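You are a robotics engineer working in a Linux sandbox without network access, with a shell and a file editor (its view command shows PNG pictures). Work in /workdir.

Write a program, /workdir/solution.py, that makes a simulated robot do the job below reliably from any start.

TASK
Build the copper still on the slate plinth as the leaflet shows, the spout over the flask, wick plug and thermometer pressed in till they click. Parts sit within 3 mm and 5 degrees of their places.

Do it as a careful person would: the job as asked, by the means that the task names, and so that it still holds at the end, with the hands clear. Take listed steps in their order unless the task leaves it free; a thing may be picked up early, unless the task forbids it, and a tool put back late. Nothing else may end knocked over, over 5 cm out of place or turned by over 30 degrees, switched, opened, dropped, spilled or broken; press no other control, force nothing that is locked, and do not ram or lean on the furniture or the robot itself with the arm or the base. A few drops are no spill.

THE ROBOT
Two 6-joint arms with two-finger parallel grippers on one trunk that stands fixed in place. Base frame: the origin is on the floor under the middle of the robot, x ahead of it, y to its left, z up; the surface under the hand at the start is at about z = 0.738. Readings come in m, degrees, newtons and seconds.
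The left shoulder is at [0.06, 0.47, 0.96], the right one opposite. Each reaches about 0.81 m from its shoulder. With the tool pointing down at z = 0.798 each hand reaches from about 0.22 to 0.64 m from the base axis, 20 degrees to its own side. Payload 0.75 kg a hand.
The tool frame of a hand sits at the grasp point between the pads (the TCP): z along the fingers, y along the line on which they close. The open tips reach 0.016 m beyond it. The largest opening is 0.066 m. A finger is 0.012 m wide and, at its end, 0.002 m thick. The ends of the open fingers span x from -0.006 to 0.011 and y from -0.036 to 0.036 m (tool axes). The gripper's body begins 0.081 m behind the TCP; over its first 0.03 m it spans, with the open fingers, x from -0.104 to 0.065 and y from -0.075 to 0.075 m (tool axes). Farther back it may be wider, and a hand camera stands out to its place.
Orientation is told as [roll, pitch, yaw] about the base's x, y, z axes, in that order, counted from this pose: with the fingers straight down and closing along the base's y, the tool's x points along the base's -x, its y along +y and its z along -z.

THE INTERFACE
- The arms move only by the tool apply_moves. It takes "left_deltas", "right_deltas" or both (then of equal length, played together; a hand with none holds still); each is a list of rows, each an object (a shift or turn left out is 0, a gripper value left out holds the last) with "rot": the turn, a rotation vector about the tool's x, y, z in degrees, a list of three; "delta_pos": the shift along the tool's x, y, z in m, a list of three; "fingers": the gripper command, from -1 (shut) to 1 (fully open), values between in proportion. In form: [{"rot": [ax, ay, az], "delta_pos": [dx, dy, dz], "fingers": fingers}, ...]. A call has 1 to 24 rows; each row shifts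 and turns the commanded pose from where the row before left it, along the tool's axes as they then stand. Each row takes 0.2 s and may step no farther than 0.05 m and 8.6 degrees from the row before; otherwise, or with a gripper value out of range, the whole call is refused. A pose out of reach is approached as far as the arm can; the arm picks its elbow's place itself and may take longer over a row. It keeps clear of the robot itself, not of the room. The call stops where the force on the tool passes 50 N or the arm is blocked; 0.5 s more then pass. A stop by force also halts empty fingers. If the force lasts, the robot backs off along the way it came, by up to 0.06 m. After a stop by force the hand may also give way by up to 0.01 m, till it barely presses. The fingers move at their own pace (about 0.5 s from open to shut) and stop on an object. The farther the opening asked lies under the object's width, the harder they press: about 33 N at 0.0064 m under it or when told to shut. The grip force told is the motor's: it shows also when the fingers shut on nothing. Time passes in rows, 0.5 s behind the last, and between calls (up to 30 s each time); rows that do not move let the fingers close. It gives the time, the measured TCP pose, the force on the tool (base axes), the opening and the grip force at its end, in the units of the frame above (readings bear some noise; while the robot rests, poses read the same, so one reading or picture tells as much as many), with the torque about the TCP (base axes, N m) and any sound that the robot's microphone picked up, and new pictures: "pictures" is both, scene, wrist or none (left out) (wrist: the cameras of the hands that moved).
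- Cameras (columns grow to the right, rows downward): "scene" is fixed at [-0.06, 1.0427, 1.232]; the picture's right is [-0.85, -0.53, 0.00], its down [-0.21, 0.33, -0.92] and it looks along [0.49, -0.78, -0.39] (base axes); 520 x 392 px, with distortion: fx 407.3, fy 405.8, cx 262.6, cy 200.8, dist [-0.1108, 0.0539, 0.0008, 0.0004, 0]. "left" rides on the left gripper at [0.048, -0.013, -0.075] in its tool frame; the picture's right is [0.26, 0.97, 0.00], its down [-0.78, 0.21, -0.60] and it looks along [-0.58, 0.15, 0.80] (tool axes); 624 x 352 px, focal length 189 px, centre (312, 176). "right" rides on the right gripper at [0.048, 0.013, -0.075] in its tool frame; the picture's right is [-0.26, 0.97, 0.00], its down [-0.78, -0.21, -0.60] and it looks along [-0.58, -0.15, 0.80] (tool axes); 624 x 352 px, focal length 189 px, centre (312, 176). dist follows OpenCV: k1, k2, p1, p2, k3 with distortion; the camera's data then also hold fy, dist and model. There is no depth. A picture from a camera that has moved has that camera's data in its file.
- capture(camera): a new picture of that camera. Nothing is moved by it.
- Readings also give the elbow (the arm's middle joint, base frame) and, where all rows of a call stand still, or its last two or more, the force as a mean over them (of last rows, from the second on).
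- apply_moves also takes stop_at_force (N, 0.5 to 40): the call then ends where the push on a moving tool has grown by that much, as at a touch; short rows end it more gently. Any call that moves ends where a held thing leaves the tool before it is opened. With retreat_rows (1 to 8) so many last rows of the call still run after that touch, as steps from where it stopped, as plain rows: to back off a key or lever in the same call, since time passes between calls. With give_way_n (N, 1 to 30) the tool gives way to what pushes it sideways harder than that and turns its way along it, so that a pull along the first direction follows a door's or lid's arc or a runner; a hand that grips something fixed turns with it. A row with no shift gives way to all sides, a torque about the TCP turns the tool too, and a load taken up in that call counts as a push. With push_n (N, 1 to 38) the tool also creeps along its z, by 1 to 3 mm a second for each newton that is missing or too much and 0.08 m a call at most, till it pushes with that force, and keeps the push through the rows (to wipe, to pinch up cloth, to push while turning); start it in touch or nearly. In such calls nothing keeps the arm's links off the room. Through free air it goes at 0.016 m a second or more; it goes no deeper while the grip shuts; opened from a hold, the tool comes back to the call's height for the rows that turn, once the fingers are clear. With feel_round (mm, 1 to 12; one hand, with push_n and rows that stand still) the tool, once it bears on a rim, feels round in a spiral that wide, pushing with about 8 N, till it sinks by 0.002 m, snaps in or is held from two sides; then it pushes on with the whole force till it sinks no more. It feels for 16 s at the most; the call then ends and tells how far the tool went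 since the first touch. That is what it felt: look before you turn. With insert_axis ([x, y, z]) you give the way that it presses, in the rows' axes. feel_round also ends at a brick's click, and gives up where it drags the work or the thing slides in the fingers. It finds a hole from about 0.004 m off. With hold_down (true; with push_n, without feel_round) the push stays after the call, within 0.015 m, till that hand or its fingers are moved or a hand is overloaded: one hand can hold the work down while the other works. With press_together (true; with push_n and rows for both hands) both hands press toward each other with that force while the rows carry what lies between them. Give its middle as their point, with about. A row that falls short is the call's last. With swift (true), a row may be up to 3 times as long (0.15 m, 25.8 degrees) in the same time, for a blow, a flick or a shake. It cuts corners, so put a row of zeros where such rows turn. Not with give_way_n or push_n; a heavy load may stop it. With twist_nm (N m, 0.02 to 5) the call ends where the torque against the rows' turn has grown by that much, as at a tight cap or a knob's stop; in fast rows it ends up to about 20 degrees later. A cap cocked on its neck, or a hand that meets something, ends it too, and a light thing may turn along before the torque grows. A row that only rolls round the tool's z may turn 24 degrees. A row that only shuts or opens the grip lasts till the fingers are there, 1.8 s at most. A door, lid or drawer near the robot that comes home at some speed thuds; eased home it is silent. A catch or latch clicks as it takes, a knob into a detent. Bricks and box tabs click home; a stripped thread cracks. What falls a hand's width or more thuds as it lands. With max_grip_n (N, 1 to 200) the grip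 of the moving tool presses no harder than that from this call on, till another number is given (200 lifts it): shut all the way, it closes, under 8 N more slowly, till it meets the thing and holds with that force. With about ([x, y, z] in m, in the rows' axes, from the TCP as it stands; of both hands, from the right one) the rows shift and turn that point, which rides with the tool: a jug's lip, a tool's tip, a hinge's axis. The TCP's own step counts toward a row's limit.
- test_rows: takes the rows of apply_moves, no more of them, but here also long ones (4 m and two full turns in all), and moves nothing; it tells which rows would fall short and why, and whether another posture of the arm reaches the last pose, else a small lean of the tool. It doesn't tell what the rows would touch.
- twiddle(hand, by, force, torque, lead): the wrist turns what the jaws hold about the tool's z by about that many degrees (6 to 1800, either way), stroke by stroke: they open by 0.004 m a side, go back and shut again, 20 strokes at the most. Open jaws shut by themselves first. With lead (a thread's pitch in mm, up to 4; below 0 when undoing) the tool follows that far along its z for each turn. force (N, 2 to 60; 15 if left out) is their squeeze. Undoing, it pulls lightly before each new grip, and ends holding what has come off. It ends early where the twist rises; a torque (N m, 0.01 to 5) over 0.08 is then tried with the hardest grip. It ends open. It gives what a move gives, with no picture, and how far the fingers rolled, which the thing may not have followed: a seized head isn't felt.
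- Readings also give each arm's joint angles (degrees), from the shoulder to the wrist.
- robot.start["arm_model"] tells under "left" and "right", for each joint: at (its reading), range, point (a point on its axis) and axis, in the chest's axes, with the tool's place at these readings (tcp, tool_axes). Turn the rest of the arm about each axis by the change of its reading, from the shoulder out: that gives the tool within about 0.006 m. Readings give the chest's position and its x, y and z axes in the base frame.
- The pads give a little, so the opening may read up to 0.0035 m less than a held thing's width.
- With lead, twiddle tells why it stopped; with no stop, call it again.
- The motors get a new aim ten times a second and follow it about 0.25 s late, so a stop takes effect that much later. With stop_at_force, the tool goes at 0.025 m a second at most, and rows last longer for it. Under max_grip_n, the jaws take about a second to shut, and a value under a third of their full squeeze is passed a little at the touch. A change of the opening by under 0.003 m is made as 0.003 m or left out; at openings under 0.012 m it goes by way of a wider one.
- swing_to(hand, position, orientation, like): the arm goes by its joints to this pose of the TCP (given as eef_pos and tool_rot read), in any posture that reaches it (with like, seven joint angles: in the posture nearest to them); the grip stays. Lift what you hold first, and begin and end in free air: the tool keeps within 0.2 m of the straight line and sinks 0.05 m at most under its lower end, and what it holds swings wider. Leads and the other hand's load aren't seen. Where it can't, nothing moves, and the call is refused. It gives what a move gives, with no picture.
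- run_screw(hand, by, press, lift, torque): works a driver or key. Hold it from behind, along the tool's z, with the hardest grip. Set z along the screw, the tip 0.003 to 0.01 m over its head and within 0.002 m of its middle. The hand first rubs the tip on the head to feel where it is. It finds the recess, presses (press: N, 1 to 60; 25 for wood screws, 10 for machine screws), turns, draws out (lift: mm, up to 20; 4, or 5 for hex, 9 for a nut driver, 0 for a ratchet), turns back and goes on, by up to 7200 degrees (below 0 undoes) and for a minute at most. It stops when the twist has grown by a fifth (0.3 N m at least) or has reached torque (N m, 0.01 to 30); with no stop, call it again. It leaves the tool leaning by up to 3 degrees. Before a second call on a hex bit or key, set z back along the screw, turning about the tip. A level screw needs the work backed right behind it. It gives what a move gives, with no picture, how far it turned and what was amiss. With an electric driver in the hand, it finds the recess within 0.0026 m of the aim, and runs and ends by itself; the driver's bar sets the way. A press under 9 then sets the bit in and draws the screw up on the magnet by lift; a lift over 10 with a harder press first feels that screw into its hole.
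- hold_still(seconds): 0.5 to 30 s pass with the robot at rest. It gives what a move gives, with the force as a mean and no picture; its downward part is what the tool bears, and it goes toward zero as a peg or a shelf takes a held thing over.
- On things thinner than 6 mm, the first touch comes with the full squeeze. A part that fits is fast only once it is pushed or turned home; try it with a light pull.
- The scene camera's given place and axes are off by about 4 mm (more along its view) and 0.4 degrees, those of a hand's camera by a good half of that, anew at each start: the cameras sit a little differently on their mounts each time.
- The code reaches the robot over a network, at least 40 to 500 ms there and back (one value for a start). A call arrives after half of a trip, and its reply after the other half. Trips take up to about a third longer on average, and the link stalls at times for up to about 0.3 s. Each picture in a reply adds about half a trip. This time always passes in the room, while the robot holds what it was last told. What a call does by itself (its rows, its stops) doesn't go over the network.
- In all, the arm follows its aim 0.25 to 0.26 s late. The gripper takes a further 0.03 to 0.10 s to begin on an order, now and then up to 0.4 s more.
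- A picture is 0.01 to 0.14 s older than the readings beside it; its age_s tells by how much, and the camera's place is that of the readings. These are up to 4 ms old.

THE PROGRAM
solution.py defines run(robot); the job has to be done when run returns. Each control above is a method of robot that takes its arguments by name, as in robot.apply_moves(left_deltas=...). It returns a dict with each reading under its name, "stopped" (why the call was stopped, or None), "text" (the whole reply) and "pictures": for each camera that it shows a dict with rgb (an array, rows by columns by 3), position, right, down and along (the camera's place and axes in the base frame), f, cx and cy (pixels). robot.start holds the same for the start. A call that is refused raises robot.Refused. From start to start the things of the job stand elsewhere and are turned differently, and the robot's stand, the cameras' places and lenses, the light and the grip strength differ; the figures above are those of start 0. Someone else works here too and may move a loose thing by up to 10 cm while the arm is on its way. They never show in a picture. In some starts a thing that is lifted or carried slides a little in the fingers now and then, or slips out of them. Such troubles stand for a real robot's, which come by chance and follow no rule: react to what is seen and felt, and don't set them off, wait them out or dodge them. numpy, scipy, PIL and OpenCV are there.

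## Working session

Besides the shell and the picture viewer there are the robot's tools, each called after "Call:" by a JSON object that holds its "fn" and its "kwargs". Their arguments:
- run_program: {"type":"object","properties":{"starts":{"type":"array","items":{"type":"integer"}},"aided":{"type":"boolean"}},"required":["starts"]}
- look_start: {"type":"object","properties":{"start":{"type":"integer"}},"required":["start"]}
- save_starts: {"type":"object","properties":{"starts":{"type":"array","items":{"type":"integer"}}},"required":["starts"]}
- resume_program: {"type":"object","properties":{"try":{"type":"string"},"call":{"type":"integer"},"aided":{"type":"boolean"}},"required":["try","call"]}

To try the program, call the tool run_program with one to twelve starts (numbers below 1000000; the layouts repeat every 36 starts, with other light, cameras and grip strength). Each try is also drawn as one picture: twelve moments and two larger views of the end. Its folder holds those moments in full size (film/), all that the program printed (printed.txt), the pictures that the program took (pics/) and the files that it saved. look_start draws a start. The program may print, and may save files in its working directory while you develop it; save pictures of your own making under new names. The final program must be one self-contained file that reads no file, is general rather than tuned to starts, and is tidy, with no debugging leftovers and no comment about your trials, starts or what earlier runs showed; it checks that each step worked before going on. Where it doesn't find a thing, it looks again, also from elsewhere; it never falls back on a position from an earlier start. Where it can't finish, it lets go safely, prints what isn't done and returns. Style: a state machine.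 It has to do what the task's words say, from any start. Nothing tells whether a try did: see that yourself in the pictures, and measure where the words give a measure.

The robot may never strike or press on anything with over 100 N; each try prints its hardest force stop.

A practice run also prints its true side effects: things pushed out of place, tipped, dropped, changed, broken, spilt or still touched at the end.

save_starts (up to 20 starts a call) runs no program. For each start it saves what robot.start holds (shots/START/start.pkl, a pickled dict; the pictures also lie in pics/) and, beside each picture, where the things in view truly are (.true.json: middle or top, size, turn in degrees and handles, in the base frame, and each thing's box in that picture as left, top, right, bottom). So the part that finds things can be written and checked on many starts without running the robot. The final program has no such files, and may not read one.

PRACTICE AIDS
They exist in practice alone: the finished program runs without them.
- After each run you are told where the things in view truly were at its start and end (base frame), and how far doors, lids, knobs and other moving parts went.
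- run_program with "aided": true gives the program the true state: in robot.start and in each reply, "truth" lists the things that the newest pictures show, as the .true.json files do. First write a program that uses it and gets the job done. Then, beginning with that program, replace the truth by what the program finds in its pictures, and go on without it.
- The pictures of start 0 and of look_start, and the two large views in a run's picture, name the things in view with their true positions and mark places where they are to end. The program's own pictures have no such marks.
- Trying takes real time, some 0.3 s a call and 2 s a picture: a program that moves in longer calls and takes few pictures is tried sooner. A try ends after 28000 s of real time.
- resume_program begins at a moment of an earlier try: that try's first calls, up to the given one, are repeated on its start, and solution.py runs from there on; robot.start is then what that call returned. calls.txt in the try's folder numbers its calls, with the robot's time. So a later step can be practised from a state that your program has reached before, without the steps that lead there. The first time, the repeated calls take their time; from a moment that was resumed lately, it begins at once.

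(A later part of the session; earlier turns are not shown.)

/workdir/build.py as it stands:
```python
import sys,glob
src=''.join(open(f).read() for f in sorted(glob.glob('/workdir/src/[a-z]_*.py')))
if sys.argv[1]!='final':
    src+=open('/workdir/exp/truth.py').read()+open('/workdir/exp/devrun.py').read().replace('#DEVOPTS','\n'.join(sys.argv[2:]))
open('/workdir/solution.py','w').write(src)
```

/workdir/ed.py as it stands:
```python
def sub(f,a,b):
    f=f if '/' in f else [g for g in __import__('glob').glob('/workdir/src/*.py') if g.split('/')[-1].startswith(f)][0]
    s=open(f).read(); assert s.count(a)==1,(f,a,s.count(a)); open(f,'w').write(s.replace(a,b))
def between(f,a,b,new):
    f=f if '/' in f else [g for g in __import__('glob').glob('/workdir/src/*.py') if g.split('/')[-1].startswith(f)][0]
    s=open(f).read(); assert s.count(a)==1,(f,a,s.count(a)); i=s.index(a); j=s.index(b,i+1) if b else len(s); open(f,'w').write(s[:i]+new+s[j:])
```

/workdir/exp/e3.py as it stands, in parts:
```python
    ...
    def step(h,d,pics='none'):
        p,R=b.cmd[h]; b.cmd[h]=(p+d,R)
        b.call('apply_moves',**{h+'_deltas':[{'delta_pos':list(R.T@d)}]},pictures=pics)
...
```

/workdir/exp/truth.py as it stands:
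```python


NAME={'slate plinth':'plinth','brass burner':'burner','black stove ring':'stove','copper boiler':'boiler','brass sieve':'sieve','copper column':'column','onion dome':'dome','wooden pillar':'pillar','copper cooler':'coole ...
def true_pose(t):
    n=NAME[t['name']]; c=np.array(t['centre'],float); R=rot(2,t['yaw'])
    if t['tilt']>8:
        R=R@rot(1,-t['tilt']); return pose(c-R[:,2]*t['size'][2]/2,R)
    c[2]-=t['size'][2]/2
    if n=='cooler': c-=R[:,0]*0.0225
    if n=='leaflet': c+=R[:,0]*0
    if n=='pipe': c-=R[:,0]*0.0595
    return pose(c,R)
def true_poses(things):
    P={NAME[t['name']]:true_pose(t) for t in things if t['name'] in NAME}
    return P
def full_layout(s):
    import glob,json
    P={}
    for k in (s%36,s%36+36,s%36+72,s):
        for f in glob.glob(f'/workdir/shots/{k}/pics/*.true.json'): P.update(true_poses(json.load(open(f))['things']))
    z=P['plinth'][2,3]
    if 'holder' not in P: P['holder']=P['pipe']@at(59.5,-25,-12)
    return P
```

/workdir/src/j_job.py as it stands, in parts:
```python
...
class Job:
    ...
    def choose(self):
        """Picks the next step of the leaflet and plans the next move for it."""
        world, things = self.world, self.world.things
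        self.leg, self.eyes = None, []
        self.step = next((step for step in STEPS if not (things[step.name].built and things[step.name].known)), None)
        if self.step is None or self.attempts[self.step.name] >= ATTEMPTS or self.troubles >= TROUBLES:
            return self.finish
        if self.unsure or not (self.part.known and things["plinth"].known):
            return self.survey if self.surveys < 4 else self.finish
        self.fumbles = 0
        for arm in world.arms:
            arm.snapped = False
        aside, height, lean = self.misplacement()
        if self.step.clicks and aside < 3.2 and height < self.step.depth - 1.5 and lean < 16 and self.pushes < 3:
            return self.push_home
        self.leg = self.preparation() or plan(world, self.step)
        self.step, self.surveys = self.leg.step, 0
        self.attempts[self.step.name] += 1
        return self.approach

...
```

```bash
cd /workdir && cat src/c_parts.py && cat exp/devrun.py
```

```text
# ---------------------------------------------------------------- the kit (sizes in mm)

BROWN, BRASS, BLACK, GREY, WHITE, TABLE = range(6)
SLAB, BURNER_RING, PILLAR_RING, FLASK_RING, PIPE_SPAN = 20.0, -85.0, 35.0, 108.0, 120.0


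def at(x=0.0, y=0.0, z=0.0, rotation=None):
    return pose(np.array([x, y, z]) * MM, rotation)


def hoop(stuff, inner, outer, low, high, frame=None, **edges):
    return Lathe(stuff, [(inner, low), (outer, low), (outer, high), (inner, high), (inner, low)], frame, **edges)


SHAPES = {
    "plinth": Shape(Block(GREY, (-150, -59.7, 0.2), (150, 59.7, SLAB)),
                    *[hoop(BRASS, r, r + 3.1, SLAB + 0.3, 25.5, at(x))
                      for x, r in ((BURNER_RING, 22.7), (PILLAR_RING, 25.0), (FLASK_RING, 22.2))]),
    "holder": Shape(Block(BROWN, (-100, -50, 0), (100, 50, 6)),
                    *[hoop(BROWN, r - 5, r, 6, top, at(x, y))
                      for x, y, r, top in ((-60, 25, 10, 66), (60, 25, 10, 19.5), (-45, -28, 11, 17.3), (35, -28, 8.8, 21.7))]),
    "burner": Shape(Lathe(BRASS, [(0, 0), (21, 0), (21, 18.3), (18.2, 22.8), (9.6, 24), (9.6, 28), (6.9, 28), (5.9, 26.6),
                                  (5.9, 16), (0, 16)])),
    "flask": Shape(Lathe(GREY, [(0, 0), *curve((20.6, 0), (21.3, 7), (20.8, 15), (16.1, 29), (11.7, 43), (10.9, 52),
                                               (12.3, 62)), (0, 62)])),
    "pillar": Shape(Lathe(BROWN, [(0, 0), (24.1, 0), (24.1, 9), (13.9, 19.6), (13.9, 62.8), (26, 70.1), (26, 82),
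                                  (20.8, 82), (20.8, 74.2), (0, 74.2)])),
    "wick": Shape(Lathe(BRASS, [(0, 0), (3.8, 0), (5.4, 1.2), (5.4, 8.3), (9.55, 8.3), (9.55, 17.4), (8, 18.6), (0, 18.6)]),
                  Lathe(WHITE, [(0, 18.6), (3.1, 18.6), (3.1, 26), (0, 26)]), spacing=1.5),
    "stove": Shape(hoop(BLACK, 27.1, 30.1, 0, 11.6), hoop(BLACK, 27.2, 30, 44, 58),
                   hoop(BLACK, 27.7, 29.4, 11.6, 44, rims=False, limbs=False)),
    "boiler": Shape(Lathe(BROWN, [(0, 0), (25.5, 0), (25.5, 7.9),
                                  *curve((33.4, 7.9), (40.5, 19), (42, 32), (36, 50), (26.1, 60.1), pieces=3),
                                  (26.1, 80), (24.3, 80), (24.3, 59.6), (19.2, 59.6), (19.2, 10), (0, 10)])),
    "sieve": Shape(Lathe(BRASS, [(0, 0), (22.5, 0), (22.5, 2), (2.6, 2), (2.6, 22.4), (6.1, 22.4), (6.1, 33.2), (4.7, 34.8),
                                 (0, 34.8)]), spacing=2),
    "column": Shape(Lathe(BROWN, [(20.4, 0), (22.6, 0), (22.6, 9.8), (26, 9.8), (26, 50), (24, 50), (24, 11), (20.4, 11),
                                   (20.4, 0)])),
    "dome": Shape(Lathe(BROWN, [(0, 0), (22.8, 0), (22.8, 9.9),
                                 *curve((26.5, 9.9), (30, 23.5), (25.3, 36), (15.1, 45), (9, 50.1), pieces=3),
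                                 (9, 64), (5.7, 64), (5.7, 50), (0, 50)])),
    "cooler": Shape(Lathe(BROWN, [(0, 0), (19.3, 0), (19.3, 8.2), (29.6, 8.2), (29.6, 79), (30.6, 81), (30.6, 83),
                                   (28.3, 83), (28.3, 10.5), (0, 10.5)]),
                    rod(BRASS, 2.2, (29.6, 0, 21), (71.7, 0, 18.2)), rod(BRASS, 2.2, (71.7, 0, 18.2), (73.4, 0, 6.5))),
    "coil": Shape(hoop(BROWN, 21.8, 26, 0, 57),
                  Lathe(BRASS, [(0, 74), (8.9, 74), (8.9, 94), (5.7, 94), (5.7, 80), (0, 80)])),
    "pipe": Shape(Lathe(BRASS, [(0, 44), (2.9, 44), (3.9, 45), (3.9, 54), (8.8, 54), (8.8, 82), (4.2, 82), (4.2, 68), (0, 68)]),
                  rod(BRASS, 6.4, (8, 0, 62), (16.3, 0, 62)),
                  *[rod(BROWN, 5.7, a, b) for a, b in pairwise([(16.3, 0, 62.3), (47, 0, 65.6), (52, 0, 65.4), (110.7, 0, 48.7),
                                                                (117.1, 0, 43.9), (120, 0, 37.1), (120, 0, 18.5)])],
                  Lathe(BRASS, [(0, 0), (2.9, 0), (3.9, 1), (3.9, 10.3), (7.2, 10.3), (7.2, 18.5), (0, 18.5)], at(PIPE_SPAN))),
    "thermometer": Shape(Lathe(GREY, [(0, 0), (2.9, 0), (2.9, 15), (16, 15), (16, 25), (15.1, 26.7), (0, 26.7)]),
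                         Lathe(WHITE, [(0, 26), (14, 26), (14, 26.8), (0, 26.8)], rims=False, limbs=False), spacing=2),
}
KEYED = ("plinth", "holder", "cooler", "pipe")       # the things that are not round
SPOUT = Shape(*SHAPES["cooler"].solids[1:])
PIPE_IN_HOLDER = at(-60, 25, 12)
PIPE_FEET = np.array([(0, 0, 44), (PIPE_SPAN, 0, 0)]) * MM


@dataclass
class Step:
    """One step of the leaflet: where a part goes and how it is held."""
    name: str
    base: str               # the part that it sits on
    seat: np.ndarray        # its pose on that part
    depth: float            # how far it goes down into its seat
    over: float             # how far it goes down past other parts before that
    width: float            # its width where it is gripped
    band: float             # the height at which it is gripped
    reach: float            # how far the finger tips go past that place
    brim: float             # the highest place at which it can be gripped
    keyed: bool = False     # its turn about the upright matters
    head: float = 0.0       # of a plug that clicks in: the height at which it is pressed,
    caught: float = 0.0     # the gap over its seat under which it stands in its hole,
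    bears: tuple = ()       # and the forces (N) with which the gripping fingers press it before and after that
    play: float = 16.0      # by how much the open fingers are wider than it
    risk: float = 0.0       # what the planner charges for this grip
    endwise: bool = False   # the fingers close along its axis

    @property
    def clicks(self):
        return self.head > 0

    def kinds(self, head_down=False):
        """The step with each of its grips: the usual one, one that needs less room and, of a lying plug, one by its ends."""
        length = SHAPES[self.name].high[2] / MM
        sparing = replace(self, band=2 * self.band - self.brim if head_down else self.brim, reach=3, play=8, risk=4.0)
        by_ends = replace(self, width=length, band=length / 2, reach=5, play=12, risk=5.0, endwise=True)
        return [self, sparing] + [by_ends] * self.clicks


STEPS = [
    Step("burner", "plinth", at(BURNER_RING, 0, SLAB), 7, 0, 42, 15, 4, 15.5),
    Step("flask", "plinth", at(FLASK_RING, 0, SLAB), 7, 0, 23, 54, 9, 57),
    Step("pillar", "plinth", at(PILLAR_RING, 0, SLAB), 7, 0, 52, 76, 12, 78),
    Step("wick", "burner", at(z=20), 8, 0, 19, 15.3, 4, 14.8, head=18.6, caught=5.7, bears=(19, 28), play=11),
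    Step("stove", "plinth", at(BURNER_RING, 0, SLAB), 7, 39, 60, 51, 12, 54),
    Step("boiler", "stove", at(z=50), 8, 0, 52, 71, 8, 76),
    Step("sieve", "boiler", at(z=60), 20, 0, 12, 29, 8, 31),
    Step("column", "boiler", at(z=70), 10, 15, 52, 38, 14, 46),
    Step("dome", "column", at(z=40), 10, 0, 18, 58, 6, 60),
    Step("cooler", "pillar", at(z=74.2), 8, 0, 60, 66, 14, 75, keyed=True),
    Step("coil", "cooler", at(z=10.5), 72.5, 0, 18, 86, 8, 90),
    Step("pipe", "dome", at(z=10), 10, 0, 18, 76.5, 5, 78, keyed=True),
    Step("thermometer", "pipe", at(z=69.5), 12.5, 0, 32, 20.5, 9, 21.5, head=26.7, caught=7.3, bears=(12, 4)),
]
ORDER = {step.name: number for number, step in enumerate(STEPS)}
# The plinth can be towed by any of its rings; here the seat is that ring's place.
TOWS = [Step("plinth", "table", at(x), 0, 0, width, 27, 2.5, 27, keyed=True)
        for x, width in ((BURNER_RING, 51), (PILLAR_RING, 56.6), (FLASK_RING, 50.6))]


# ======================= development wrapper
import pickle, time, os, json, traceback
np.set_printoptions(precision=1, suppress=True, linewidth=170)
DEV=dict(aided=True, resume=None, stop=None)
#DEVOPTS
import builtins
_OUT=[]
def print(*a,**k):
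    if not _OUT: _OUT.append(open('dev.txt','w',buffering=1))
    builtins.print(*a,file=_OUT[0],**k)
    if str(a[0]).startswith(('Not in','The still','Traceback')): builtins.print(*[str(x)[-400:] for x in a])

def overlay(view, bodies, k=2):
    im=cv2.resize((255*(view.rgb[:,:,::-1]/255.)**.75).astype(np.uint8),None,fx=k,fy=k,interpolation=cv2.INTER_CUBIC)
    for b in bodies:
        e=Edges(view,b,[o for o in bodies if o is not b]); s=e.support(view)
        for (x,y),q in zip((e.uv+.5)*k-.5,s): cv2.circle(im,(int(round(x)),int(round(y))),0,(255,255,0) if q>.4 else (255,0,255),-1)
    return im[::-1,::-1].copy()

class Logged:
    def __init__(s, robot):
        s.r=robot; s.start=robot.start; s.Refused=robot.Refused; s.log=[]; s.n=0; s.truth={}; s.fresh={}; s.pic=None; s.t=0; s.centres={}
        s.see(robot.start)
    def see(s,r):
        if r.get('truth'):
            s.fresh=true_poses(r['truth']); s.truth.update(s.fresh); s.raw=r['truth']; s.centres.update({NAME[t['name']]:t['centre'] for t in s.raw if t['name'] in NAME})
    def __getattr__(s, name):
        if name.startswith('__'): raise AttributeError(name)
        def f(**k):
            try: r=getattr(s.r,name)(**k)
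            except s.Refused as e: print('  REFUSED',name,str(e)[:300]); raise
            s.n+=1; s.t=r.get('time_s',s.t)
            if k.get('pictures'): s.see(r); s.pic=r['pictures']['left' if 'left_deltas' in k else 'right']
            if r.get('stopped') or 'out of reach' in r['text']: print('  STOPPED',s.n,r.get('stopped'),[l for l in r['text'].split('\n') if 'reach' in l])
            snd=[l for l in r['text'].split('\n') if 'sound' in l.lower() or 'heard' in l.lower() or 'click' in l.lower() or 'thud' in l.lower()]
            if snd: print('  SOUND',s.n,snd)
            s.log.append((s.n,name,k,{a:b for a,b in r.items() if a!='pictures'})); return r
        return f

LOOKS=[]; NOTES=[]
_fit=fit
def fit(view,body,*a,**k):
    m=_fit(view,body,*a,**k)
    if len(NOTES)<60: NOTES.append((body.name,None if m is None else (round(float(m.support),2),m.count,round(m.surprise))))
    return m
_look=World.look
def look(self,arm,slack=None):
    NOTES.clear(); t0=time.process_time(); view,seen=_look(self,arm,slack); R=self.robot; t1=time.process_time()
    LOOKS.append(dict(n=R.n,hand=arm.hand,pic=R.pic,camera=view.camera,clear=(view.clear>0),bodies={b.name:b.T for b in self.bodies()},truth=dict(R.fresh),raw=getattr(R,'raw',None),state=STATE[0],q=[a.q for a in self.arms],opening=[a.opening for a in self.arms],tools=[a.T for a in self.arms],mounts=[a.camera.local for a in self.arms],floor=self.table.T[2,3],step=JOB[0].step and JOB[0].step.name))
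    l=LOOKS.pop(); l['clear']=cv2.imencode('.png',l['clear'].astype(np.uint8))[1]; l['pic']=dict(l['pic'],rgb=cv2.imencode('.png',l['pic']['rgb'])[1]); os.makedirs('looks',exist_ok=True); pickle.dump(l,open(f'looks/{R.n:04d}.pkl','wb'))
    j=JOB[0]; focus=[j.step.name,j.step.base] if j.step else []
    o=' '.join(f'{n[:4]}{m}' for n,m in NOTES if n in focus or (m and m[0]<.3 and m[1]>50))
    if j.step and j.step.name in R.fresh:
        ref='plinth' if STATE[0] in('approach','poise','grasp','lift','heave') else j.step.base
        if ref in R.truth:
            e=(j.part.T[:3,3]-self.things[ref].T[:3,3])-(R.truth[j.step.name][:3,3]-R.truth[ref][:3,3]); o+=f' | err vs {ref[:4]} {e*1e3}'
        o+=f" tilt {angle_between(j.part.T[:3,2],UP):.1f}/{[t['tilt'] for t in R.raw if NAME.get(t['name'])==j.step.name]}"
    print(f'   look {R.n} {arm.hand[0]} {t1-t0:.1f}s',o.replace(', ',','))
    return view,seen
World.look=look
_settle=Arm.settle
def settle(self,goal,point,*a,**k):
    n=self.robot.n; r=_settle(self,goal,point,*a,**k); m=self.miss(goal,apply(self.T,point)); print(f'   settle {self.robot.n-n}x',m[:3]*1e3,np.degrees(m[3:])); return r
Arm.settle=settle
_line=Arm.line
def line(self,goal,pace=.5,learn=True):
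    _line(self,goal,pace,learn)
    if not learn: m=self.miss(goal,self.T[:3,3]); print(f'   line {self.robot.n} at',JOB[0].offset() if self.load else np.r_[m[:3]*1e3,np.degrees(m[3:])],f'behind {-m[2]*1e3:.1f}','F',self.wrench[:3])
Arm.line=line
_push=Arm.push
def push(self,force,point,anchor):
    r=_push(self,force,point,anchor); print(f'   push {self.robot.n} at',JOB[0].offset() if self.load else (self.T[:3,3]-anchor[:3,3])*1e3,f'F {self.bearing():.1f} {self.wrench[2]}'); return r
Arm.push=push
OFF=lambda a: JOB[0].offset() if a.load else (apply(a.T,[.0036,0,.016])-apply(JOB[0].part.T,[0,0,JOB[0].step.head*MM]))/MM
_sink=Arm.sink; _command=Arm.command; TRACE=[]
def command(self,aims,pace=1.):
    r=_command(self,aims,pace)
    if TRACE: TRACE.append('%.1f,%.1f,%.1f(o%.2f F%.1f)'%(*OFF(self),self.aim[1]-self.q[1]-self.lead[0,1],self.bearing()))
    return r
Arm.command=command
def sink(self,point,drop):
    TRACE.append('%.1f,%.1f,%.1f(F%.1f)'%(*OFF(self),self.bearing()))
    try: r=_sink(self,point,drop); print(f'   sink {self.robot.n} {r}',*TRACE); return r
    finally: TRACE.clear()
Arm.sink=sink
_travel=Arm.travel
def travel(self,route):
    _travel(self,route); print(f'   travel {self.hand[0]} {len(route)} ->',np.round(self.angles),'off',self.angles-route[-1])
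Arm.travel=travel
_stray=World.stray
def stray(self,thing,views):
    r=_stray(self,thing,views)
    if r is not None: print('   stray',thing.name,(r.T[:3,3]-thing.T[:3,3])*1e3,round(angle_between(r.T[:3,2],thing.T[:3,2])))
    if STATE[0]!='check': return r
    R=self.robot; st=JOB[0].step
    if st.name in R.fresh and st.base in R.truth and (not JOB[0].leg or JOB[0].leg.final): print('   true seat',st.name[:4],[t['tilt'] for t in R.raw if NAME.get(t['name'])==st.name],(R.truth[st.name][:3,3]-R.truth[st.base][:3,3])@R.truth['plinth'][:3,:3]*1e3-st.seat[:3,3]*1e3,'pl',(apply(inv(R.truth['plinth']),R.truth[st.name][:3,3])-(inv(self.things['plinth'].T)@drawn_place(self,st))[:3,3])*1e3,'est',(thing.T[:3,3]-drawn_place(self,st)[:3,3])@R.truth['plinth'][:3,:3]*1e3)
    return r
World.stray=stray
STATE=['']; JOB=[None]; GROUND=[None,None]

_picture=World.picture
def picture(self,arm):
    v=_picture(self,arm); R=self.robot; v.n=R.n
    if STATE[0]=='survey':
        os.makedirs('sv',exist_ok=True); pickle.dump(dict(n=R.n,hand=arm.hand,q=[a.q for a in self.arms],opening=[a.opening for a in self.arms],pic=dict(R.pic,rgb=cv2.imencode('.png',R.pic['rgb'])[1]),truth=getattr(R,'raw',None)),open(f'sv/{R.n:04d}.pkl','wb'))
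    return v
World.picture=picture
def star(W,b):
    R=W.robot
    if b.name not in R.centres or 'plinth' not in R.truth: return ''
    d=np.linalg.norm(apply(W.things['plinth'].T@inv(R.truth['plinth']),R.centres[b.name])-b.middle)
    return f'*{d*1e3:.0f}mm' if d<.03 else ''
def told(W,f): return f'{f.contrast*100:.0f},{f.support*100:.0f}@{f.body.middle[0]*100:.0f},{f.body.middle[1]*100:.0f}t{angle_between(f.body.T[:3,2],UP):.0f}'+star(W,f.body)
FINDS=[]
_finds=Finder.finds
def finds(self,thing,rests,count):
    r=_finds(self,thing,rests,count); FINDS.extend(r); return r
Finder.finds=finds
_locate=Job.locate
def locate(self,finder,thing):
    FINDS.clear(); t0=time.process_time(); r=_locate(self,finder,thing)
    print('   find',thing.name,'YES' if thing.known else 'no',star(self.world,thing.body) if thing.known else '',*[told(self.world,f) for f in FINDS],f'{time.process_time()-t0:.0f}s'); return r
Job.locate=locate
_review=World.review
def review(self,views):
    r=_review(self,views); print('   review',len(views),[t.name for t in r]); return r
World.review=review
def verdict(job,R,robot):
    raw={}
    for _,_,_,r in R.log:
        for t in r.get('truth') or []: raw[t['name']]=t
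    for c in('scene','left','right'):
        for t in robot.capture(camera=c).get('truth') or []: raw[t['name']]=t
    P=true_poses(raw.values()); raw={NAME[n]:t for n,t in raw.items() if n in NAME}; W=job.world; o=[]
    if 'plinth' not in P: return
    for st in STEPS:
        if st.name not in P: continue
        d=((inv(P['plinth'])@P[st.name])-(inv(W.things['plinth'].T)@drawn_place(W,st)))[:3,3]*1e3; t=raw[st.name]
        yaw=wrap(t['yaw']-raw['plinth']['yaw'])*st.keyed
        if np.linalg.norm(d)>2.2 or t['tilt']>2 or abs(yaw)>1: o.append(f"{st.name} {math.hypot(*d[:2]):.1f} z{d[2]:.1f} t{t['tilt']} y{yaw:.0f};")
    print('VERDICT',*o); builtins.print('VERDICT',*o)
def run(robot):
    R=Logged(robot)
    import sys,types; m=types.ModuleType(__name__); m.__dict__.update(globals()); sys.modules[__name__]=m
    if DEV['resume']:
        job,name,R.truth,g=pickle.load(open(DEV['resume'],'rb')); job.world.robot=R; job.world.ground=g and pickle.load(open(os.path.join(os.path.dirname(DEV['resume']),os.path.basename(g)),'rb'))
        for n,t in job.world.things.items(): t.shape=SHAPES[n]
        for a in job.world.arms: a.robot=R; a.rounding=getattr(a,'rounding',np.eye(4)); a.adrift|=DEV.get('resync',False); a.held=getattr(a,'held',a.opening)
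        for s in [job.step]+([job.leg.step] if job.leg else []):
            if s and s.name in ORDER: s.__dict__.update({k:getattr(STEPS[ORDER[s.name]],k) for k in('bears','caught','depth','head')})
        R.n=int(DEV['resume'].split('ck_')[1].split('_')[0]); exec(DEV.get('patch','')); name=DEV.get('state',name)
    else: job=Job(R); name='begin'
    JOB[0]=job
    os.makedirs('ck',exist_ok=True); t0=time.time()
    try:
        state=getattr(job,name)
        while state:
            name=state.__name__.replace('aided_',''); STATE[0]=name
            print(f"{name} {job.step.name if job.step else ''} call {R.n} t={R.t:.0f} real={time.time()-t0:.0f}"+(f' {job.leg.arm.hand} onto={job.leg.onto.name} risk={job.step.risk:.0f} cost={job.leg.cost:.1f} q={np.round(job.leg.pick)}' if name=='approach' else ''))
            job.world.robot=None
            for a in job.world.arms: a.robot=None
            for t in job.world.things.values(): t.shape=None
            views,job.views,lead,job.lead,ground,job.world.ground=job.views,[],job.lead,None,job.world.ground,None
            if ground is not GROUND[0]: GROUND[:]=[ground,os.path.abspath(f'ck/ground_{R.n}.pkl')]; pickle.dump(ground,open(GROUND[1],'wb'))
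            try: pickle.dump((job,name,R.truth,GROUND[1]),open(f'ck/ck_{R.n}_{name}.pkl','wb'))
            except Exception as e: print('no ck',e)
            job.views,job.lead,job.world.ground=views,lead,ground
            for n,t in job.world.things.items(): t.shape=SHAPES[n]
            job.world.robot=R
            for a in job.world.arms: a.robot=R
            if DEV['stop'] and job.step and (job.step.name,name)==tuple(DEV['stop']): break
            try: state=state()
            except Trouble as t: print('TROUBLE',R.n,name,t); state=job.recover
            except (ValueError,R.Refused): print(traceback.format_exc()); state=job.recover
            if job.troubles>=2*TROUBLES: break
        missing=[s.name for s in STEPS if not (job.world.things[s.name].built and job.world.things[s.name].known)]
        print("Not in place: " + ", ".join(missing) if missing else "The still is built.")
        verdict(job,R,robot)
    except Exception: print(traceback.format_exc())
    finally:
        pickle.dump(R.log,open('log.pkl','wb'))
```

```bash
cd /workdir && sed -n 288,352p src/j_job.py && cat src/f_arm.py
```

```text
            arm.line(shifted(goal, lag), pace=0.15, learn=False)
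            lag = np.clip(lag + (goal - arm.T)[:3, 3] * [1, 1, 0], -0.022, 0.022)
            T = arm.T @ hold
            world.put(plinth, pose(np.r_[T[:2, 3], world.floor], rot(2, heading(T[:3, 0]))), scatter(3, 0.02, 0.1, 2.5))
            self.see_part(arm, scatter(8, 0, 0, 6))
        arm.relax()
        arm.grip(open_for(step))
        world.loosen(plinth, scatter(1, 0, 0, 1))
        arm.line(shifted(arm.T, 0.04 * UP), pace=0.3)
        self.see_part(arm, scatter(8, 0, 0, 6))
        return self.choose

    def poise(self):
        """Holds the open fingers just over the part, till it is seen to stay under them."""
        step, part, arm = self.step, self.part, self.leg.arm
        near = (pick_rise(step, part.T) - 0.016) * UP
        arm.line(shifted(part.T @ self.leg.grip, near))
        self.see_part(arm, scatter(8, 0, 0, 5))
        for _ in range(4):
            before = part.body.middle
            arm.settle(shifted(part.T @ self.leg.grip, near), pad_point(step), 0.8, 2.0, 1.2)
            self.see_part(arm, scatter(8, 0, 0, 5))
            if np.linalg.norm(part.body.middle - before) < MM:
                break
        return self.grasp

    def grasp(self):
        """Brings the open fingers down round the part and shuts them; if they land on it, begins anew."""
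        world, step, part, arm = self.world, self.step, self.part, self.leg.arm
        pad, goal, part.moved = pad_point(step), part.T @ self.leg.grip, True
        arm.line(shifted(goal, 0.002 * UP), pace=0.3)
        if (arm.T - goal)[2, 3] > 0.005 and all(arm.sink(pad, (arm.T - goal)[2, 3] - 0.004) for _ in range(2)):
            arm.line(shifted(goal, pick_rise(step, part.T) * UP), pace=0.3)
            world.loosen(part, scatter(3, 0, 0, 5))
            return self.choose
        arm.settle(goal, pad, 1.0, 0.9, 1.0, tries=8)
        self.shut()
        self.pushes = 0
        world.take(arm, part)
        if not step.endwise:
            world.square(arm, pad)
        return self.lift

    def lift(self):
        """Lifts the part and sees how it sits in the fingers."""
        arm, rise = self.leg.arm, seat_rise if self.misplacement()[0] < 10 else pick_rise
        arm.line(shifted(arm.T, rise(self.step, self.part.T) * UP))
        self.world.look(arm)
        return self.heave if self.part.shape.radius > 0.045 and lever(arm.angles) > 0.53 and self.stalls() else self.carry

    def stalls(self):
        """Tries whether the shoulder is too weak to lift the arm as it stands."""
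        arm, start = self.leg.arm, self.leg.arm.angles
        return self.go_to_any(self.space(arm), [start - [0, 2.9, 0, 0, 0, 0]]) and arm.angles[1] > start[1] - 1.4

    def heave(self):
        """Raises a big part on the stretched arm, with the hand tucked in as far as the shoulder needs it."""
        arm, start, space = self.leg.arm, self.leg.arm.angles, self.space(self.leg.arm)
        tucked = np.r_[start[:2], 22, start[3], math.copysign(100, start[4]), start[5]]
        self.go(arm, tucked)
        if self.stalls():
            folds = (tucked + [waist, 0, elbow, 0, 18 * (start[4] > 0), 0] for elbow in (20, 12, 0) for waist in (0, 12, -12, 24, -24))
            self.go_to_any(space, (q for q in folds if space.gaps(np.linspace(tucked, q, 25)).min() > 0.012), 0.3)
        self.go(arm, arm.angles - [0, 35, 0, 0, 0, 0])
        self.world.look(arm)


# ---------------------------------------------------------------- the arms

SHOULDER = {"left": np.array([0.06, 0.47, 0.96]), "right": np.array([0.06, -0.47, 0.96])}
UPPER_ARM, FOREARM, HAND = np.array([0.06, 0.0, 0.3]), 0.3, 0.1998
Q_LOW = np.array([-125.0, -70.0, 20.0, -167.0, -97.0, -167.0])
Q_HIGH = np.array([125.0, 68.5, 168.0, 167.0, 118.0, 167.0])
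SHOULDER_END, ELBOW_END = 69.9, 15.5
REST = np.array([0.0, -45.0, 125.0, 0.0, 70.0, 0.0])
STIFFNESS = np.array([4.0, 6.0, 5.0, 1.3, 1.5, 1.0])        # N m per degree
JERK = np.array([0.08, 0.15, 0.18, 0.18, 0.18, 0.1])        # degrees by which a short joint move lands off
SHARED_LEAD = np.array([0.5, 0.0, 0.4, 0.8, 0.6, 0.6])      # how far a joint's leads for both ways change together
WIDEST = 0.066
STATES = 2 * 15 + 6 * (len(SHAPES) + 3)

# One finger in the tool frame, with y counted outward from its pad.
FINGER_TIP = np.array([(-1, 0, 16), (8.2, 0, 16), (-1, 3, 16), (8.2, 3.5, 16)]) * MM
FINGER_HEEL = np.array([(-25.4, 6.5, -53), (18.9, 5, -34.5), (-25.4, 25, -53), (18.9, 23.7, -34.5)]) * MM
FINGER_ROOT = np.array([(x, y, z) for y in (6, 26) for x, z in
                        ((19, -34), (25.8, -44), (25.5, -53), (18.3, -75), (-18.3, -75), (-24, -53))]) * MM
FINGER_POINTS = np.vstack([FINGER_TIP + s * (FINGER_HEEL - FINGER_TIP) for s in (0, .08, .18, .3, .45, .7, 1)]
                          + [FINGER_ROOT])
# Balls (x, y, z, radius) that fill the right hand's body; the left hand is its mirror image.
HAND_BALLS = np.array([(-80, 0, -115, 33), (-45, 0, -105, 22), (54, 14, -84, 14), (35, 14, -85, 8),
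                       *[(0, y, -97, 30) for y in (-44, -15, 15, 44)],
                       (0, 0, -135, 36), (0, 0, -170, 34), (0, 0, -200, 36)]) * MM


def both_fingers(points, opening):
    return [(points + [0, opening / 2, 0]) * [1, side, 1] for side in (1, -1)]


def links(q):
    """Elbow, wrist and tool pose as seen from the shoulder, and the joints' axes (q in degrees, any leading shape)."""
    waist = rot(2, q[..., 0])
    fore = waist @ rot(1, q[..., 1] + q[..., 2])
    rolled = fore @ rot(2, q[..., 3])
    R = rolled @ rot(1, q[..., 4]) @ rot(2, q[..., 5])
    elbow = waist @ rot(1, q[..., 1]) @ UPPER_ARM
    wrist = elbow + FOREARM * fore[..., 2]
    T = np.zeros(q.shape[:-1] + (4, 4))
    T[..., :3, :3], T[..., :3, 3], T[..., 3, 3] = R, wrist + HAND * R[..., 2], 1.0
    axes = np.stack([waist[..., 2], waist[..., 1], waist[..., 1], fore[..., 2], rolled[..., 1], R[..., 2]], -2)
    return elbow, wrist, T, axes


def forward(shoulder, q):
    T = links(q)[2]
    T[..., :3, 3] += shoulder
    return T


def lever(q):
    """How far the wrist stands out from the shoulder."""
    return np.linalg.norm(links(q)[1][..., :2], axis=-1)


def joint_jacobian(shoulder, q, point):
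    """Shift of a point on the tool and turn of the tool, per degree of each joint."""
    elbow, wrist, _, axes = links(q)
    levers = point - shoulder - np.array([0 * elbow] * 2 + [elbow] + [wrist] * 3)
    return np.vstack([np.cross(axes, levers).T, axes.T]) * math.radians(1)


def inverse(shoulder, T):
    """Joint angles for tool poses, for both ways of the wrist (axis -2); nan where out of reach."""
    R = T[..., :3, :3]
    w = T[..., :3, 3] - HAND * R[..., 2] - shoulder
    d, upper = np.linalg.norm(w, axis=-1), np.linalg.norm(UPPER_ARM)
    waist = np.degrees(np.arctan2(w[..., 1], w[..., 0]))
    lean = np.arctan2(np.hypot(w[..., 0], w[..., 1]), w[..., 2])
    with np.errstate(invalid="ignore"):
        lift = lean - np.arccos((upper ** 2 + d * d - FOREARM ** 2) / (2 * upper * d))
        fore = np.degrees(lean + np.arccos((FOREARM ** 2 + d * d - upper ** 2) / (2 * FOREARM * d)))
    lift = np.degrees(lift - math.atan2(UPPER_ARM[0], UPPER_ARM[2]))
    M = np.swapaxes(rot(2, waist) @ rot(1, fore), -1, -2) @ R
    first = np.degrees(np.arctan2(M[..., 1, 2], M[..., 0, 2]))
    bend = np.degrees(np.arccos(np.clip(M[..., 2, 2], -1, 1)))
    last = np.degrees(np.arctan2(M[..., 2, 1], -M[..., 2, 0]))
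    return np.stack([np.stack([waist, lift, fore - lift, wrap(first + flip), side * bend, wrap(last + flip)], -1)
                     for side, flip in ((1, 0), (-1, 180))], -2)


class Trouble(Exception):
    """A step did not work."""


class Arm:
    """One arm. Its joints truly stand some degrees off their readings; they are soft and stick,
    so the command has to lead them. Angles and poses given to it are true ones."""

    def __init__(self, robot, hand, index):
        self.robot, self.hand, self.index = robot, hand, slice(index, index + 15)
        self.errors = np.zeros(15)      # joint offsets, their part that goes with the posture, the shoulder's shift
        self.lead = np.array([[0.2, 0.0, 0.6, 0.4, 0.4, 0.4], [-0.2, -1.5, -0.6, -0.4, -0.4, -0.4]])
        self.way, self.snapped = np.zeros(6), False
        self.adrift = True              # the commanded pose is not known
        self.rounding = np.eye(4)       # by what the rounded rows have left the commanded pose off the aim
        self.shunned = []               # postures in which it fell short
        self.trail = []                 # the places that were passed when it last sank
        self.balls = HAND_BALLS * [1, -1 if hand == "left" else 1, 1, 1]
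        self.read(robot.start)
        self.aim = self.came_from = self.settled_at = self.q
        self.camera = self.hue = self.load = None
        self.held = 0.0                 # the opening at which the load was gripped

    # What the arm's readings and estimated errors give.

    def read(self, reply):
        """Takes in the readings; the joint angles are sharpened by the finer reading of the TCP."""
        hand, side = self.hand, -1 if self.hand == "left" else 1
        self.opening = reply[hand + "_grip_width"]
        self.snapped |= any(sound in str(reply.get("heard")) for sound in ("snap", "click"))
        self.wrench = np.r_[reply[hand + "_ft_force"], reply[hand + "_moment"]]
        q = np.array(reply[hand + "_joint angles"])[[0, 1, 3, 4, 5, 6]] * [side, 1, 1, side, 1, side]
        R = Rotation.from_euler("xyz", reply[hand + "_tool_rot"], degrees=True).as_matrix() * [-1, 1, -1]
        T = forward(SHOULDER[hand], q)
        weight = np.repeat([1 / (0.05 * MM), 1 / math.radians(0.05)], 3)
        J = joint_jacobian(SHOULDER[hand], q, T[:3, 3]) * weight[:, None]
        miss = np.r_[reply[hand + "_eef_pos"] - T[:3, 3], rotvec(R @ T[:3, :3].T)] * weight
        self.q = q + np.linalg.solve(J.T @ J + np.eye(6) / 0.05 ** 2, J.T @ miss)
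        self.correct(0.0)

    def correct(self, change):
        self.errors += change
        self.bias = self.errors[:6] + self.errors[6:12]
        self.shoulder = SHOULDER[self.hand] + self.errors[12:]
        self.angles = self.q + self.bias
        self.T = forward(self.shoulder, self.angles)

    def holds(self):
        return self.load is not None and self.opening > self.held - 5 * MM

    def jacobian(self, pivot):
        J, joints = np.zeros((6, STATES)), joint_jacobian(self.shoulder, self.angles, pivot)
        J[:, self.index] = np.hstack([joints, joints, np.eye(6, 3)])
        return J

    def solve(self, T):
        """Joint angles for tool poses, for both ways of the wrist; nan where they are out of range."""
        q = inverse(self.shoulder, T)
        return np.where(((q - self.bias > Q_LOW) & (q - self.bias < Q_HIGH)).all(-1, keepdims=True), q, np.nan)

    def solve_near(self, T, near):
        """Joint angles for tool poses with the wrist bent the way it is in near."""
        return self.solve(T)[..., int(near[4] < 0), :]

    def body_balls(self, q):
        """Middles and radii of the balls that fill the hand and the arm."""
        elbow, wrist, T, _ = links(q)
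        hand = self.balls[:, :3] @ np.swapaxes(T[..., :3, :3], -1, -2) + T[..., None, :3, 3]
        s = np.linspace(0, 0.86, 7)[:, None]
        arm = [elbow[..., None, :] + s * (wrist - elbow)[..., None, :], (0.4 + 0.6 * s[::2]) * elbow[..., None, :]]
        return np.concatenate([hand] + arm, -2) + self.shoulder, np.r_[self.balls[:, 3], np.full(11, 0.04)]

    def fingers(self):
        """The convex pieces of both fingers, in the base frame."""
        return [apply(self.T, finger) for piece in (np.vstack([FINGER_TIP, FINGER_HEEL]), FINGER_ROOT)
                for finger in both_fingers(piece, self.opening)]

    # Moving.

    def send(self, rows, **options):
        reply = self.robot.apply_moves(**{self.hand + "_deltas": rows}, **options)
        self.read(reply)
        return reply

    def command(self, aims, pace=1.0):
        """Sends the commanded joint angles through the aims. The shoulder lifts the stretched arm slowly, or it would stall."""
        if self.adrift:
            with suppress(Trouble):
                self.swing(self.angles)
        rows, q0, told = [], self.aim, links(self.aim)[2] @ self.rounding
        for q1 in np.clip(aims, [-174, -100, ELBOW_END, -174, -104, -174], [174, SHOULDER_END, 177, 174, 125, 174]):
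            rough, levers = links(np.linspace(q0, q1, 12))[2], lever(np.linspace(q0, q1, 12))
            length = np.linalg.norm(np.diff(rough[:, :3, 3], axis=0), axis=1).max()
            angle = max(np.linalg.norm(rotvec(a[:3, :3].T @ b[:3, :3])) for a, b in zip(rough, rough[1:]))
            moving = max(length / 0.045, math.degrees(angle) / 8, np.abs(q1 - q0).max() / 11 / 9, 1e-4) / pace
            lifting = (q0 - q1)[1] / 11 / (0.7 + 8 * ramp(levers[:-1], 0.53, 0.38))
            along = np.r_[0, np.cumsum(np.maximum(moving, lifting))]
            qs = q0 + np.outer(np.interp(np.linspace(0, along[-1], math.ceil(along[-1]) + 1), along, np.arange(12) / 11), q1 - q0)
            for q, T in zip(qs[1:], links(qs[1:])[2]):
                step = inv(told) @ T
                shift, turning = step[:3, 3].round(4), np.degrees(rotvec(step)).round(2)
                told = told @ pose(shift, turn(np.radians(turning)))
                rows.append((q, inv(T) @ told, {"delta_pos": shift.tolist(), "rot": turning.tolist()}))
            q0 = q1
        for i in range(0, len(rows), 24):
            batch = rows[i:i + 24]
            reply = self.send([row for _, _, row in batch])
            self.aim, self.rounding, _ = batch[-1]
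            if reply["stopped"] or "out of reach" in reply["text"]:
                self.give_up(reply["stopped"] or "out of reach")

    def give_up(self, reason):
        self.aim, self.adrift = self.q, True
        if "left the tool" not in reason:
            self.shunned.append(self.angles)
        raise Trouble(f"the {self.hand} arm fell short ({reason})")

    def swing(self, angles):
        """Goes to the angles by the robot's own joint move, which also passes a straight wrist."""
        q, side = angles - self.bias, -1 if self.hand == "left" else 1
        T = forward(SHOULDER[self.hand], q)
        turned = Rotation.from_matrix(T[:3, :3] * [-1, 1, -1]).as_euler("xyz", degrees=True)
        like = np.insert(q * [side, 1, 1, side, 1, side], 2, 0.0)
        try:
            self.read(self.robot.swing_to(hand=self.hand, position=T[:3, 3].tolist(), orientation=turned.tolist(),
                                          like=like.tolist()))
        except self.robot.Refused as refusal:
            raise Trouble(f"the {self.hand} arm could not swing ({refusal})")
        self.aim, self.rounding, self.way, self.adrift = q, np.eye(4), np.zeros(6), False

    def follow(self, path, pace=1.0, learn=True):
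        """Moves the joints through the path of angles. Each command leads its joint by what that needs;
        the command of a joint that is to stay rests midway between its two leads."""
        aims, way = [], None
        q = self.came_from = self.q
        for target in np.array(path) - self.bias:
            before, way = way, np.sign(target - q) * (np.abs(target - q) > 0.4 * JERK)
            lead = np.where(way == 0, self.lead.mean(0), np.where(way > 0, *self.lead))
            if before is None or (way != before).any():
                aims.append(q + lead)
            q = np.where(way == 0, q, target)
            aims.append(q + lead)
        self.command(aims, pace)
        self.way = way
        if learn:
            self.learn()

    def learn(self):
        """Notes by how much the joints trail their command after a move through free air."""
        for j, (lead, moved) in enumerate(zip(np.clip(self.aim - self.q, -3.5, 3.5), self.q - self.came_from)):
            way = self.way[j] or np.sign(moved) * (abs(moved) > JERK[j])
            k = int(way < 0)
            change = lead - self.lead[k, j]
            if way and abs(moved) > 0.06:
                self.lead[k, j] += change * (0.8 if abs(moved) > 3 else 0.5)
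                self.lead[1 - k, j] += change * SHARED_LEAD[j] * (0.8 if abs(moved) > 3 else 0.2)
            elif change * way > 0:
                self.lead[k, j] += 0.7 * change
        self.lead = -np.sort(-self.lead, axis=0)

    def travel(self, route):
        for q in route:
            bends = self.q[4], q[4] - self.bias[4]
            if min(bends) > 4 or max(bends) < -4:
                self.follow([q])
                if self.angles[1] > q[1] + 2.5:
                    self.follow([q], pace=0.1)
            else:
                for piece in np.linspace(self.angles, q, 2 + int(np.abs(q - self.angles).max() / 60))[1:]:
                    self.swing(piece)
            if np.linalg.norm(links(self.angles)[1] - links(q)[1]) > 0.04:
                self.give_up("it does not follow")

    def reach(self, goal, near):
        """The joint angles, not far from near, that come closest to a pose within their ranges and with a bent wrist."""
        low, high = Q_LOW - [0, 0, 3.5, 4, 4, 4], Q_HIGH + [0, 0.5, 4, 4, 4, 4]
        (low if near[4] > self.bias[4] else high)[4] = math.copysign(5.0, near[4] - self.bias[4])

        def misfit(q):
            T = forward(self.shoulder, q + self.bias)
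            return np.r_[(T - goal)[:3, 3] / MM, np.degrees(rotvec(T @ inv(goal))) * [1, 1, 0.4], (q + self.bias - near) / 80]

        found = least_squares(misfit, np.clip(near - self.bias, low, high), bounds=(low, high), ftol=1e-4)
        if np.abs(found.fun).max() > 6:
            raise Trouble(f"the {self.hand} arm does not reach")
        return found.x + self.bias

    def line(self, goal, pace=0.5, learn=True):
        """Takes the tool straight to a pose nearby."""
        start, path = self.T, [self.angles]
        length = np.linalg.norm(self.miss(goal, start[:3, 3]) * [1, 1, 1, 0.1, 0.1, 0.1])
        for share in np.linspace(0, 1, 2 + int(length / 0.012))[1:]:
            path.append(self.reach(blend(start, goal, share), path[-1]))
        self.follow(path[1:], pace, learn)

    def miss(self, goal, point):
        """The step that would take the tool to the goal, told at a point that rides with the tool."""
        carried = goal @ inv(self.T)
        return np.r_[apply(carried, point) - point, rotvec(carried)]

    def settle(self, goal, point, across, upright=1.5, lean=0.8, slope=(0, 0), tries=12, learn=True):
        """Corrects the pose by the fewest joints that do it, till a point (in the tool frame) is in its place.

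        The tolerances are in mm and degrees; across counts from a line of that slope through the place."""
        weight = np.diag(1 / np.array([across * MM] * 2 + [upright * MM] + [math.radians(lean)] * 3))
        weight[:2, 2] = -weight[0, 0] * np.array(slope)
        for attempt in range(tries):
            miss = weight @ self.miss(goal, apply(self.T, point))
            if max(math.hypot(*miss[:2]), abs(miss[2]), np.linalg.norm(miss[3:])) < 1 + attempt / tries:
                break
            J = weight @ joint_jacobian(self.shoulder, self.angles, apply(self.T, point))
            choices = []
            for mask in range(1, 64):
                A = J * [mask >> j & 1 for j in range(6)]
                dq = np.linalg.solve(A.T @ A + np.eye(6) * 0.05, A.T @ miss)
                if (np.abs(dq) > 0.4 * JERK).any():
                    choices.append((np.sum((miss - A @ dq) ** 2) + 0.6 * np.sum((A * JERK) ** 2) + 0.05 * dq @ dq, mask, dq))
            if choices:
                self.follow([self.angles + min(choices)[2]], learn=learn)

    def slope(self, point):
        """How far aside a point (in the tool frame) goes for each unit that the shoulder alone lifts it."""
        way = joint_jacobian(self.shoulder, self.angles, apply(self.T, point))[:3, 1]
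        return way[:2] / way[2]

    def bearing(self):
        """The upward force on the tool, as the shoulder's motor tells it."""
        way = joint_jacobian(self.shoulder, self.angles, self.T[:3, 3])[:, 1]
        return way @ self.wrench / way[2]

    def sink(self, point, drop):
        """Lowers a point (in the tool frame) by the shoulder alone. True if it bears on something before that."""
        low, aim, forces = apply(self.T, point)[2] - drop, self.q + self.lead.mean(0), []
        over, self.trail = 0.0, [apply(self.T, point)]
        while self.trail[-1][2] > low:
            if over > 1.0 or over > 0.45 and forces[-1] > min(forces) + 2.0:
                return True
            aim[1] = self.q[1] + self.lead[0, 1] + max(over, -0.1) + 0.26
            self.command([aim.copy()], pace=0.2)
            over = aim[1] - self.q[1] - self.lead[0, 1]
            forces.append(self.bearing())
            self.trail.append(apply(self.T, point))
        return False

    def push(self, force, point, anchor):
        """Presses down harder by so many newtons at a point, and steers the tool back over the anchor pose.

        The waist is left alone: it would stick under the load and then jump."""
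        J = joint_jacobian(self.shoulder, self.angles, point)
        miss = self.miss(anchor, point) * [1, 1, 0, 1, 1, 1]
        weighted = J * np.repeat([1, 0.15], 3)[:, None]
        back = np.linalg.solve(weighted.T @ weighted + 2e-7 * np.eye(6), weighted.T @ (miss * np.repeat([1, 0.15], 3)))
        self.command([self.aim - force * J[2] / math.radians(1) / STIFFNESS + np.r_[0, 0.7 * back[1:]]], pace=0.4)

    def relax(self):
        """Takes the push off."""
        self.command([self.q + self.lead.mean(0)], pace=0.3)

    def grip(self, opening):
        self.send([{"fingers": float(np.clip(2 * opening / WIDEST - 1, -1, 1))}])
```

```bash
cd /workdir; cat wp.py | head -40; cat sec.sh ds.sh
```

```text
import glob,re,sys,numpy as np
name=sys.argv[1]
for f in sorted(glob.glob('runs/0[2-9]*/dev.txt')):
    L=open(f).read().split('\n'); run=f.split('/')[1]
    if int(run[:3])<int(sys.argv[2]): continue
    cur=None; out=[]
    for l in L:
        w=l.split()
        if not w: continue
        if not l.startswith(' ') and len(w)>2 and w[2]=='call':
            if cur and cur[1]:
                P=np.array(cur[1]); d=np.linalg.norm(P[:,:2],axis=1)
                out.append(f"{cur[0]}(d{d[-1]:.1f} z{P[-1,2]:.1f} F{P[-1,3]:.0f}{' SNAP%.0f'%cur[2] if cur[2] is not None else ''})")
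            cur=[{'press':'P','push_home':'H'}[w[0]],[],None] if w[0] in('press','push_home') and w[1]==name else None
        elif w[0]=='push' and cur:
            v=[float(x) for x in re.findall(r'\[([^\]]*)\]',l)[0].split()]; cur[1].append(v+[float(w[-2])])
        elif w[0]=='SOUND' and cur and 'snap' in l and cur[2] is None: cur[2]=cur[1][-1][3] if cur[1] else 0
        elif w[0]=='true' and w[2]==name[:4]:
            v=[[float(x) for x in g.split()] for g in re.findall(r'\[([^\]]*)\]',l)]
            out.append(f"t{v[0][0]:.0f}z{v[1][2]:.0f}")
    if out: print(run,' '.join(out)[:260])
#!/bin/bash
# sec.sh RUN from to : dev log between two calls
awk -v a=$2 -v b=$3 '/^[a-z_]+ .*call [0-9]+/{for(i=1;i<=NF;i++) if($i=="call") n=$(i+1)} n>=a&&n<=b' /workdir/runs/$1/dev.txt | sed -E 's/ +/ /g; s/ t=[0-9]+ real=[0-9]+//' | cut -c1-${4:-170}
#!/bin/bash
# short view of dev logs
for r in "$@"; do echo "== $r"; python - $r <<'PY'
import sys,re
o=[]
for l in open(f'/workdir/runs/{sys.argv[1]}/dev.txt'):
    w=l.split()
    if not w: continue
    if w[0]=='approach': o.append(f"\n{w[1][:4]}@{w[3]}{w[6][0].upper()}{'' if w[7] not in('onto=table','onto=holder') else '>'+w[7][5]}{'s' if w[8]!='risk=0' else ''}c{float(w[9][5:]):.0f}")
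    elif w[0] in('survey','inspect','retry','push_home','put_aside'): o.append(w[0][:4]+'@'+w[w.index('call')+1])
    elif w[0] in('TROUBLE','REFUSED','Not','The','Traceback','VERDICT'): o.append('<'+l.strip()[:170 if w[0]=='VERDICT' else 70]+'>')
    elif w[0]=='SOUND': o.append(w[3].strip("']")+w[1])
    elif w[0]=='stray': o.append(re.sub(' +',' ',l.strip()))
    elif w[0]=='find' and w[2]=='no': o+=['no-'+w[1][:4]]*(w[1]!='holder' and 'no-'+w[1][:4] not in o[-6:])
    elif w[0]=='find' and '*' not in w[3] and w[1]!='holder': o.append('?'+w[1][:4])
    elif w[0]=='true':
        v=[[float(x) for x in g.split()] for g in re.findall(r'\[([^\]]*)\]',l)]; h=lambda a:(a[0]**2+a[1]**2)**.5
        o.append(f"t{v[0][0]:.0f} s{h(v[1]):.1f}{'' if abs(v[1][2])<1.1 else f'z{v[1][2]:.0f}'} p{h(v[2]):.1f} e{h(v[3]):.1f}")
print(re.sub(r' t0 s[01]\.\d p[01]\.\d e[01]\.\d','',' '.join(o).replace(' \n',' | ')))
PY
done
```

```bash
cd /workdir && cp -r src old/src_ctx16a && cat > e.py <<'E'
from ed import *
sub('j_',"aside < 3.2 and height < self.step.depth - 1.5 and lean < 16","aside < 3.2 and height < min(self.step.depth + 1.5, 11) and lean < 16")
E
python e.py && ./sec.sh 057_start216 300 330 200 | grep -v travel | head -30; python build.py dev "DEV['stop']=('stove','approach')" "DEV['resume']='/workdir/runs/056_start216/ck/ck_310_press.pkl'" "DEV['state']='release'"
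```

```text
release wick call 310
check wick call 313
 look 314 l 0.2s burn(0.52,185,8) wick(0.6,92,6) | err vs burn [-0.9 1.1 -1.3] tilt 0.2/[5]
 look 315 r 0.1s burn(0.46,89,2) wick(0.28,51,0) | err vs burn [-0.9 1.1 -1.1] tilt 0.2/[5]
 true seat wick [5] [1.1 0.9 8. ] pl [1.5 1.2 8.5] est [0.8 0.6 7.2]
choose wick call 315
approach wick call 315 left onto=burner risk=0 cost=1.2 q=[-36. 35. 89. -0. 57. 0.]
 look 319 l 0.2s burn(0.54,185,5) wick(0.59,100,4) wick(0.58,98,1) | err vs plin [ 0.3 0.7 -0.7] tilt 0.4/[5]
poise wick call 319
 look 321 l 0.1s burn(0.54,188,5) wick(0.63,114,1) wick(0.61,111,1) | err vs plin [ 0.3 0.7 -0.5] tilt 0.5/[5]
 settle 1x [-0.7 -0.2 0.3] [0.1 0.1 0.1]
 look 323 l 0.1s burn(0.55,189,3) wick(0.61,106,2) wick(0.6,107,1) | err vs plin [ 0.3 0.7 -0.3] tilt 0.6/[5]
grasp wick call 323
 settle 1x [-0.5 0.4 -0.6] [ 0.1 0.1 -0.4]
lift wick call 326
 look 328 l 0.1s burn(0.57,223,6) wick(0.53,82,1) wick(0.54,82,0) | err vs plin [0.4 0.1 0.5] tilt 1.2/[5]
carry wick call 328
 look 330 l 0.1s burn(0.55,197,3) wick(0.51,83,0) wick(0.52,79,0) | err vs burn [-0.3 0.3 0.9] tilt 0.5/[4]
align wick call 330
 look 334 r 0.2s burn(0.46,115,4) wick(0.45,18,0) wick(0.51,15,0) | err vs burn [-0.4 0.2 0.9] tilt 0.5/[4]
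 settle 1x [ 0.9 -0.1 0.7] [-0.1 -0.4 0.3]
 look 337 l 0.2s burn(0.53,191,3) wick(0.59,81,1) wick(0.61,77,0) | err vs burn [-0.7 0.2 0.2] tilt 0.9/[4]
 look 338 r 0.2s burn(0.49,117,4) | err vs burn [-0.7 0.2 0.2] tilt 0.9/[4]
```

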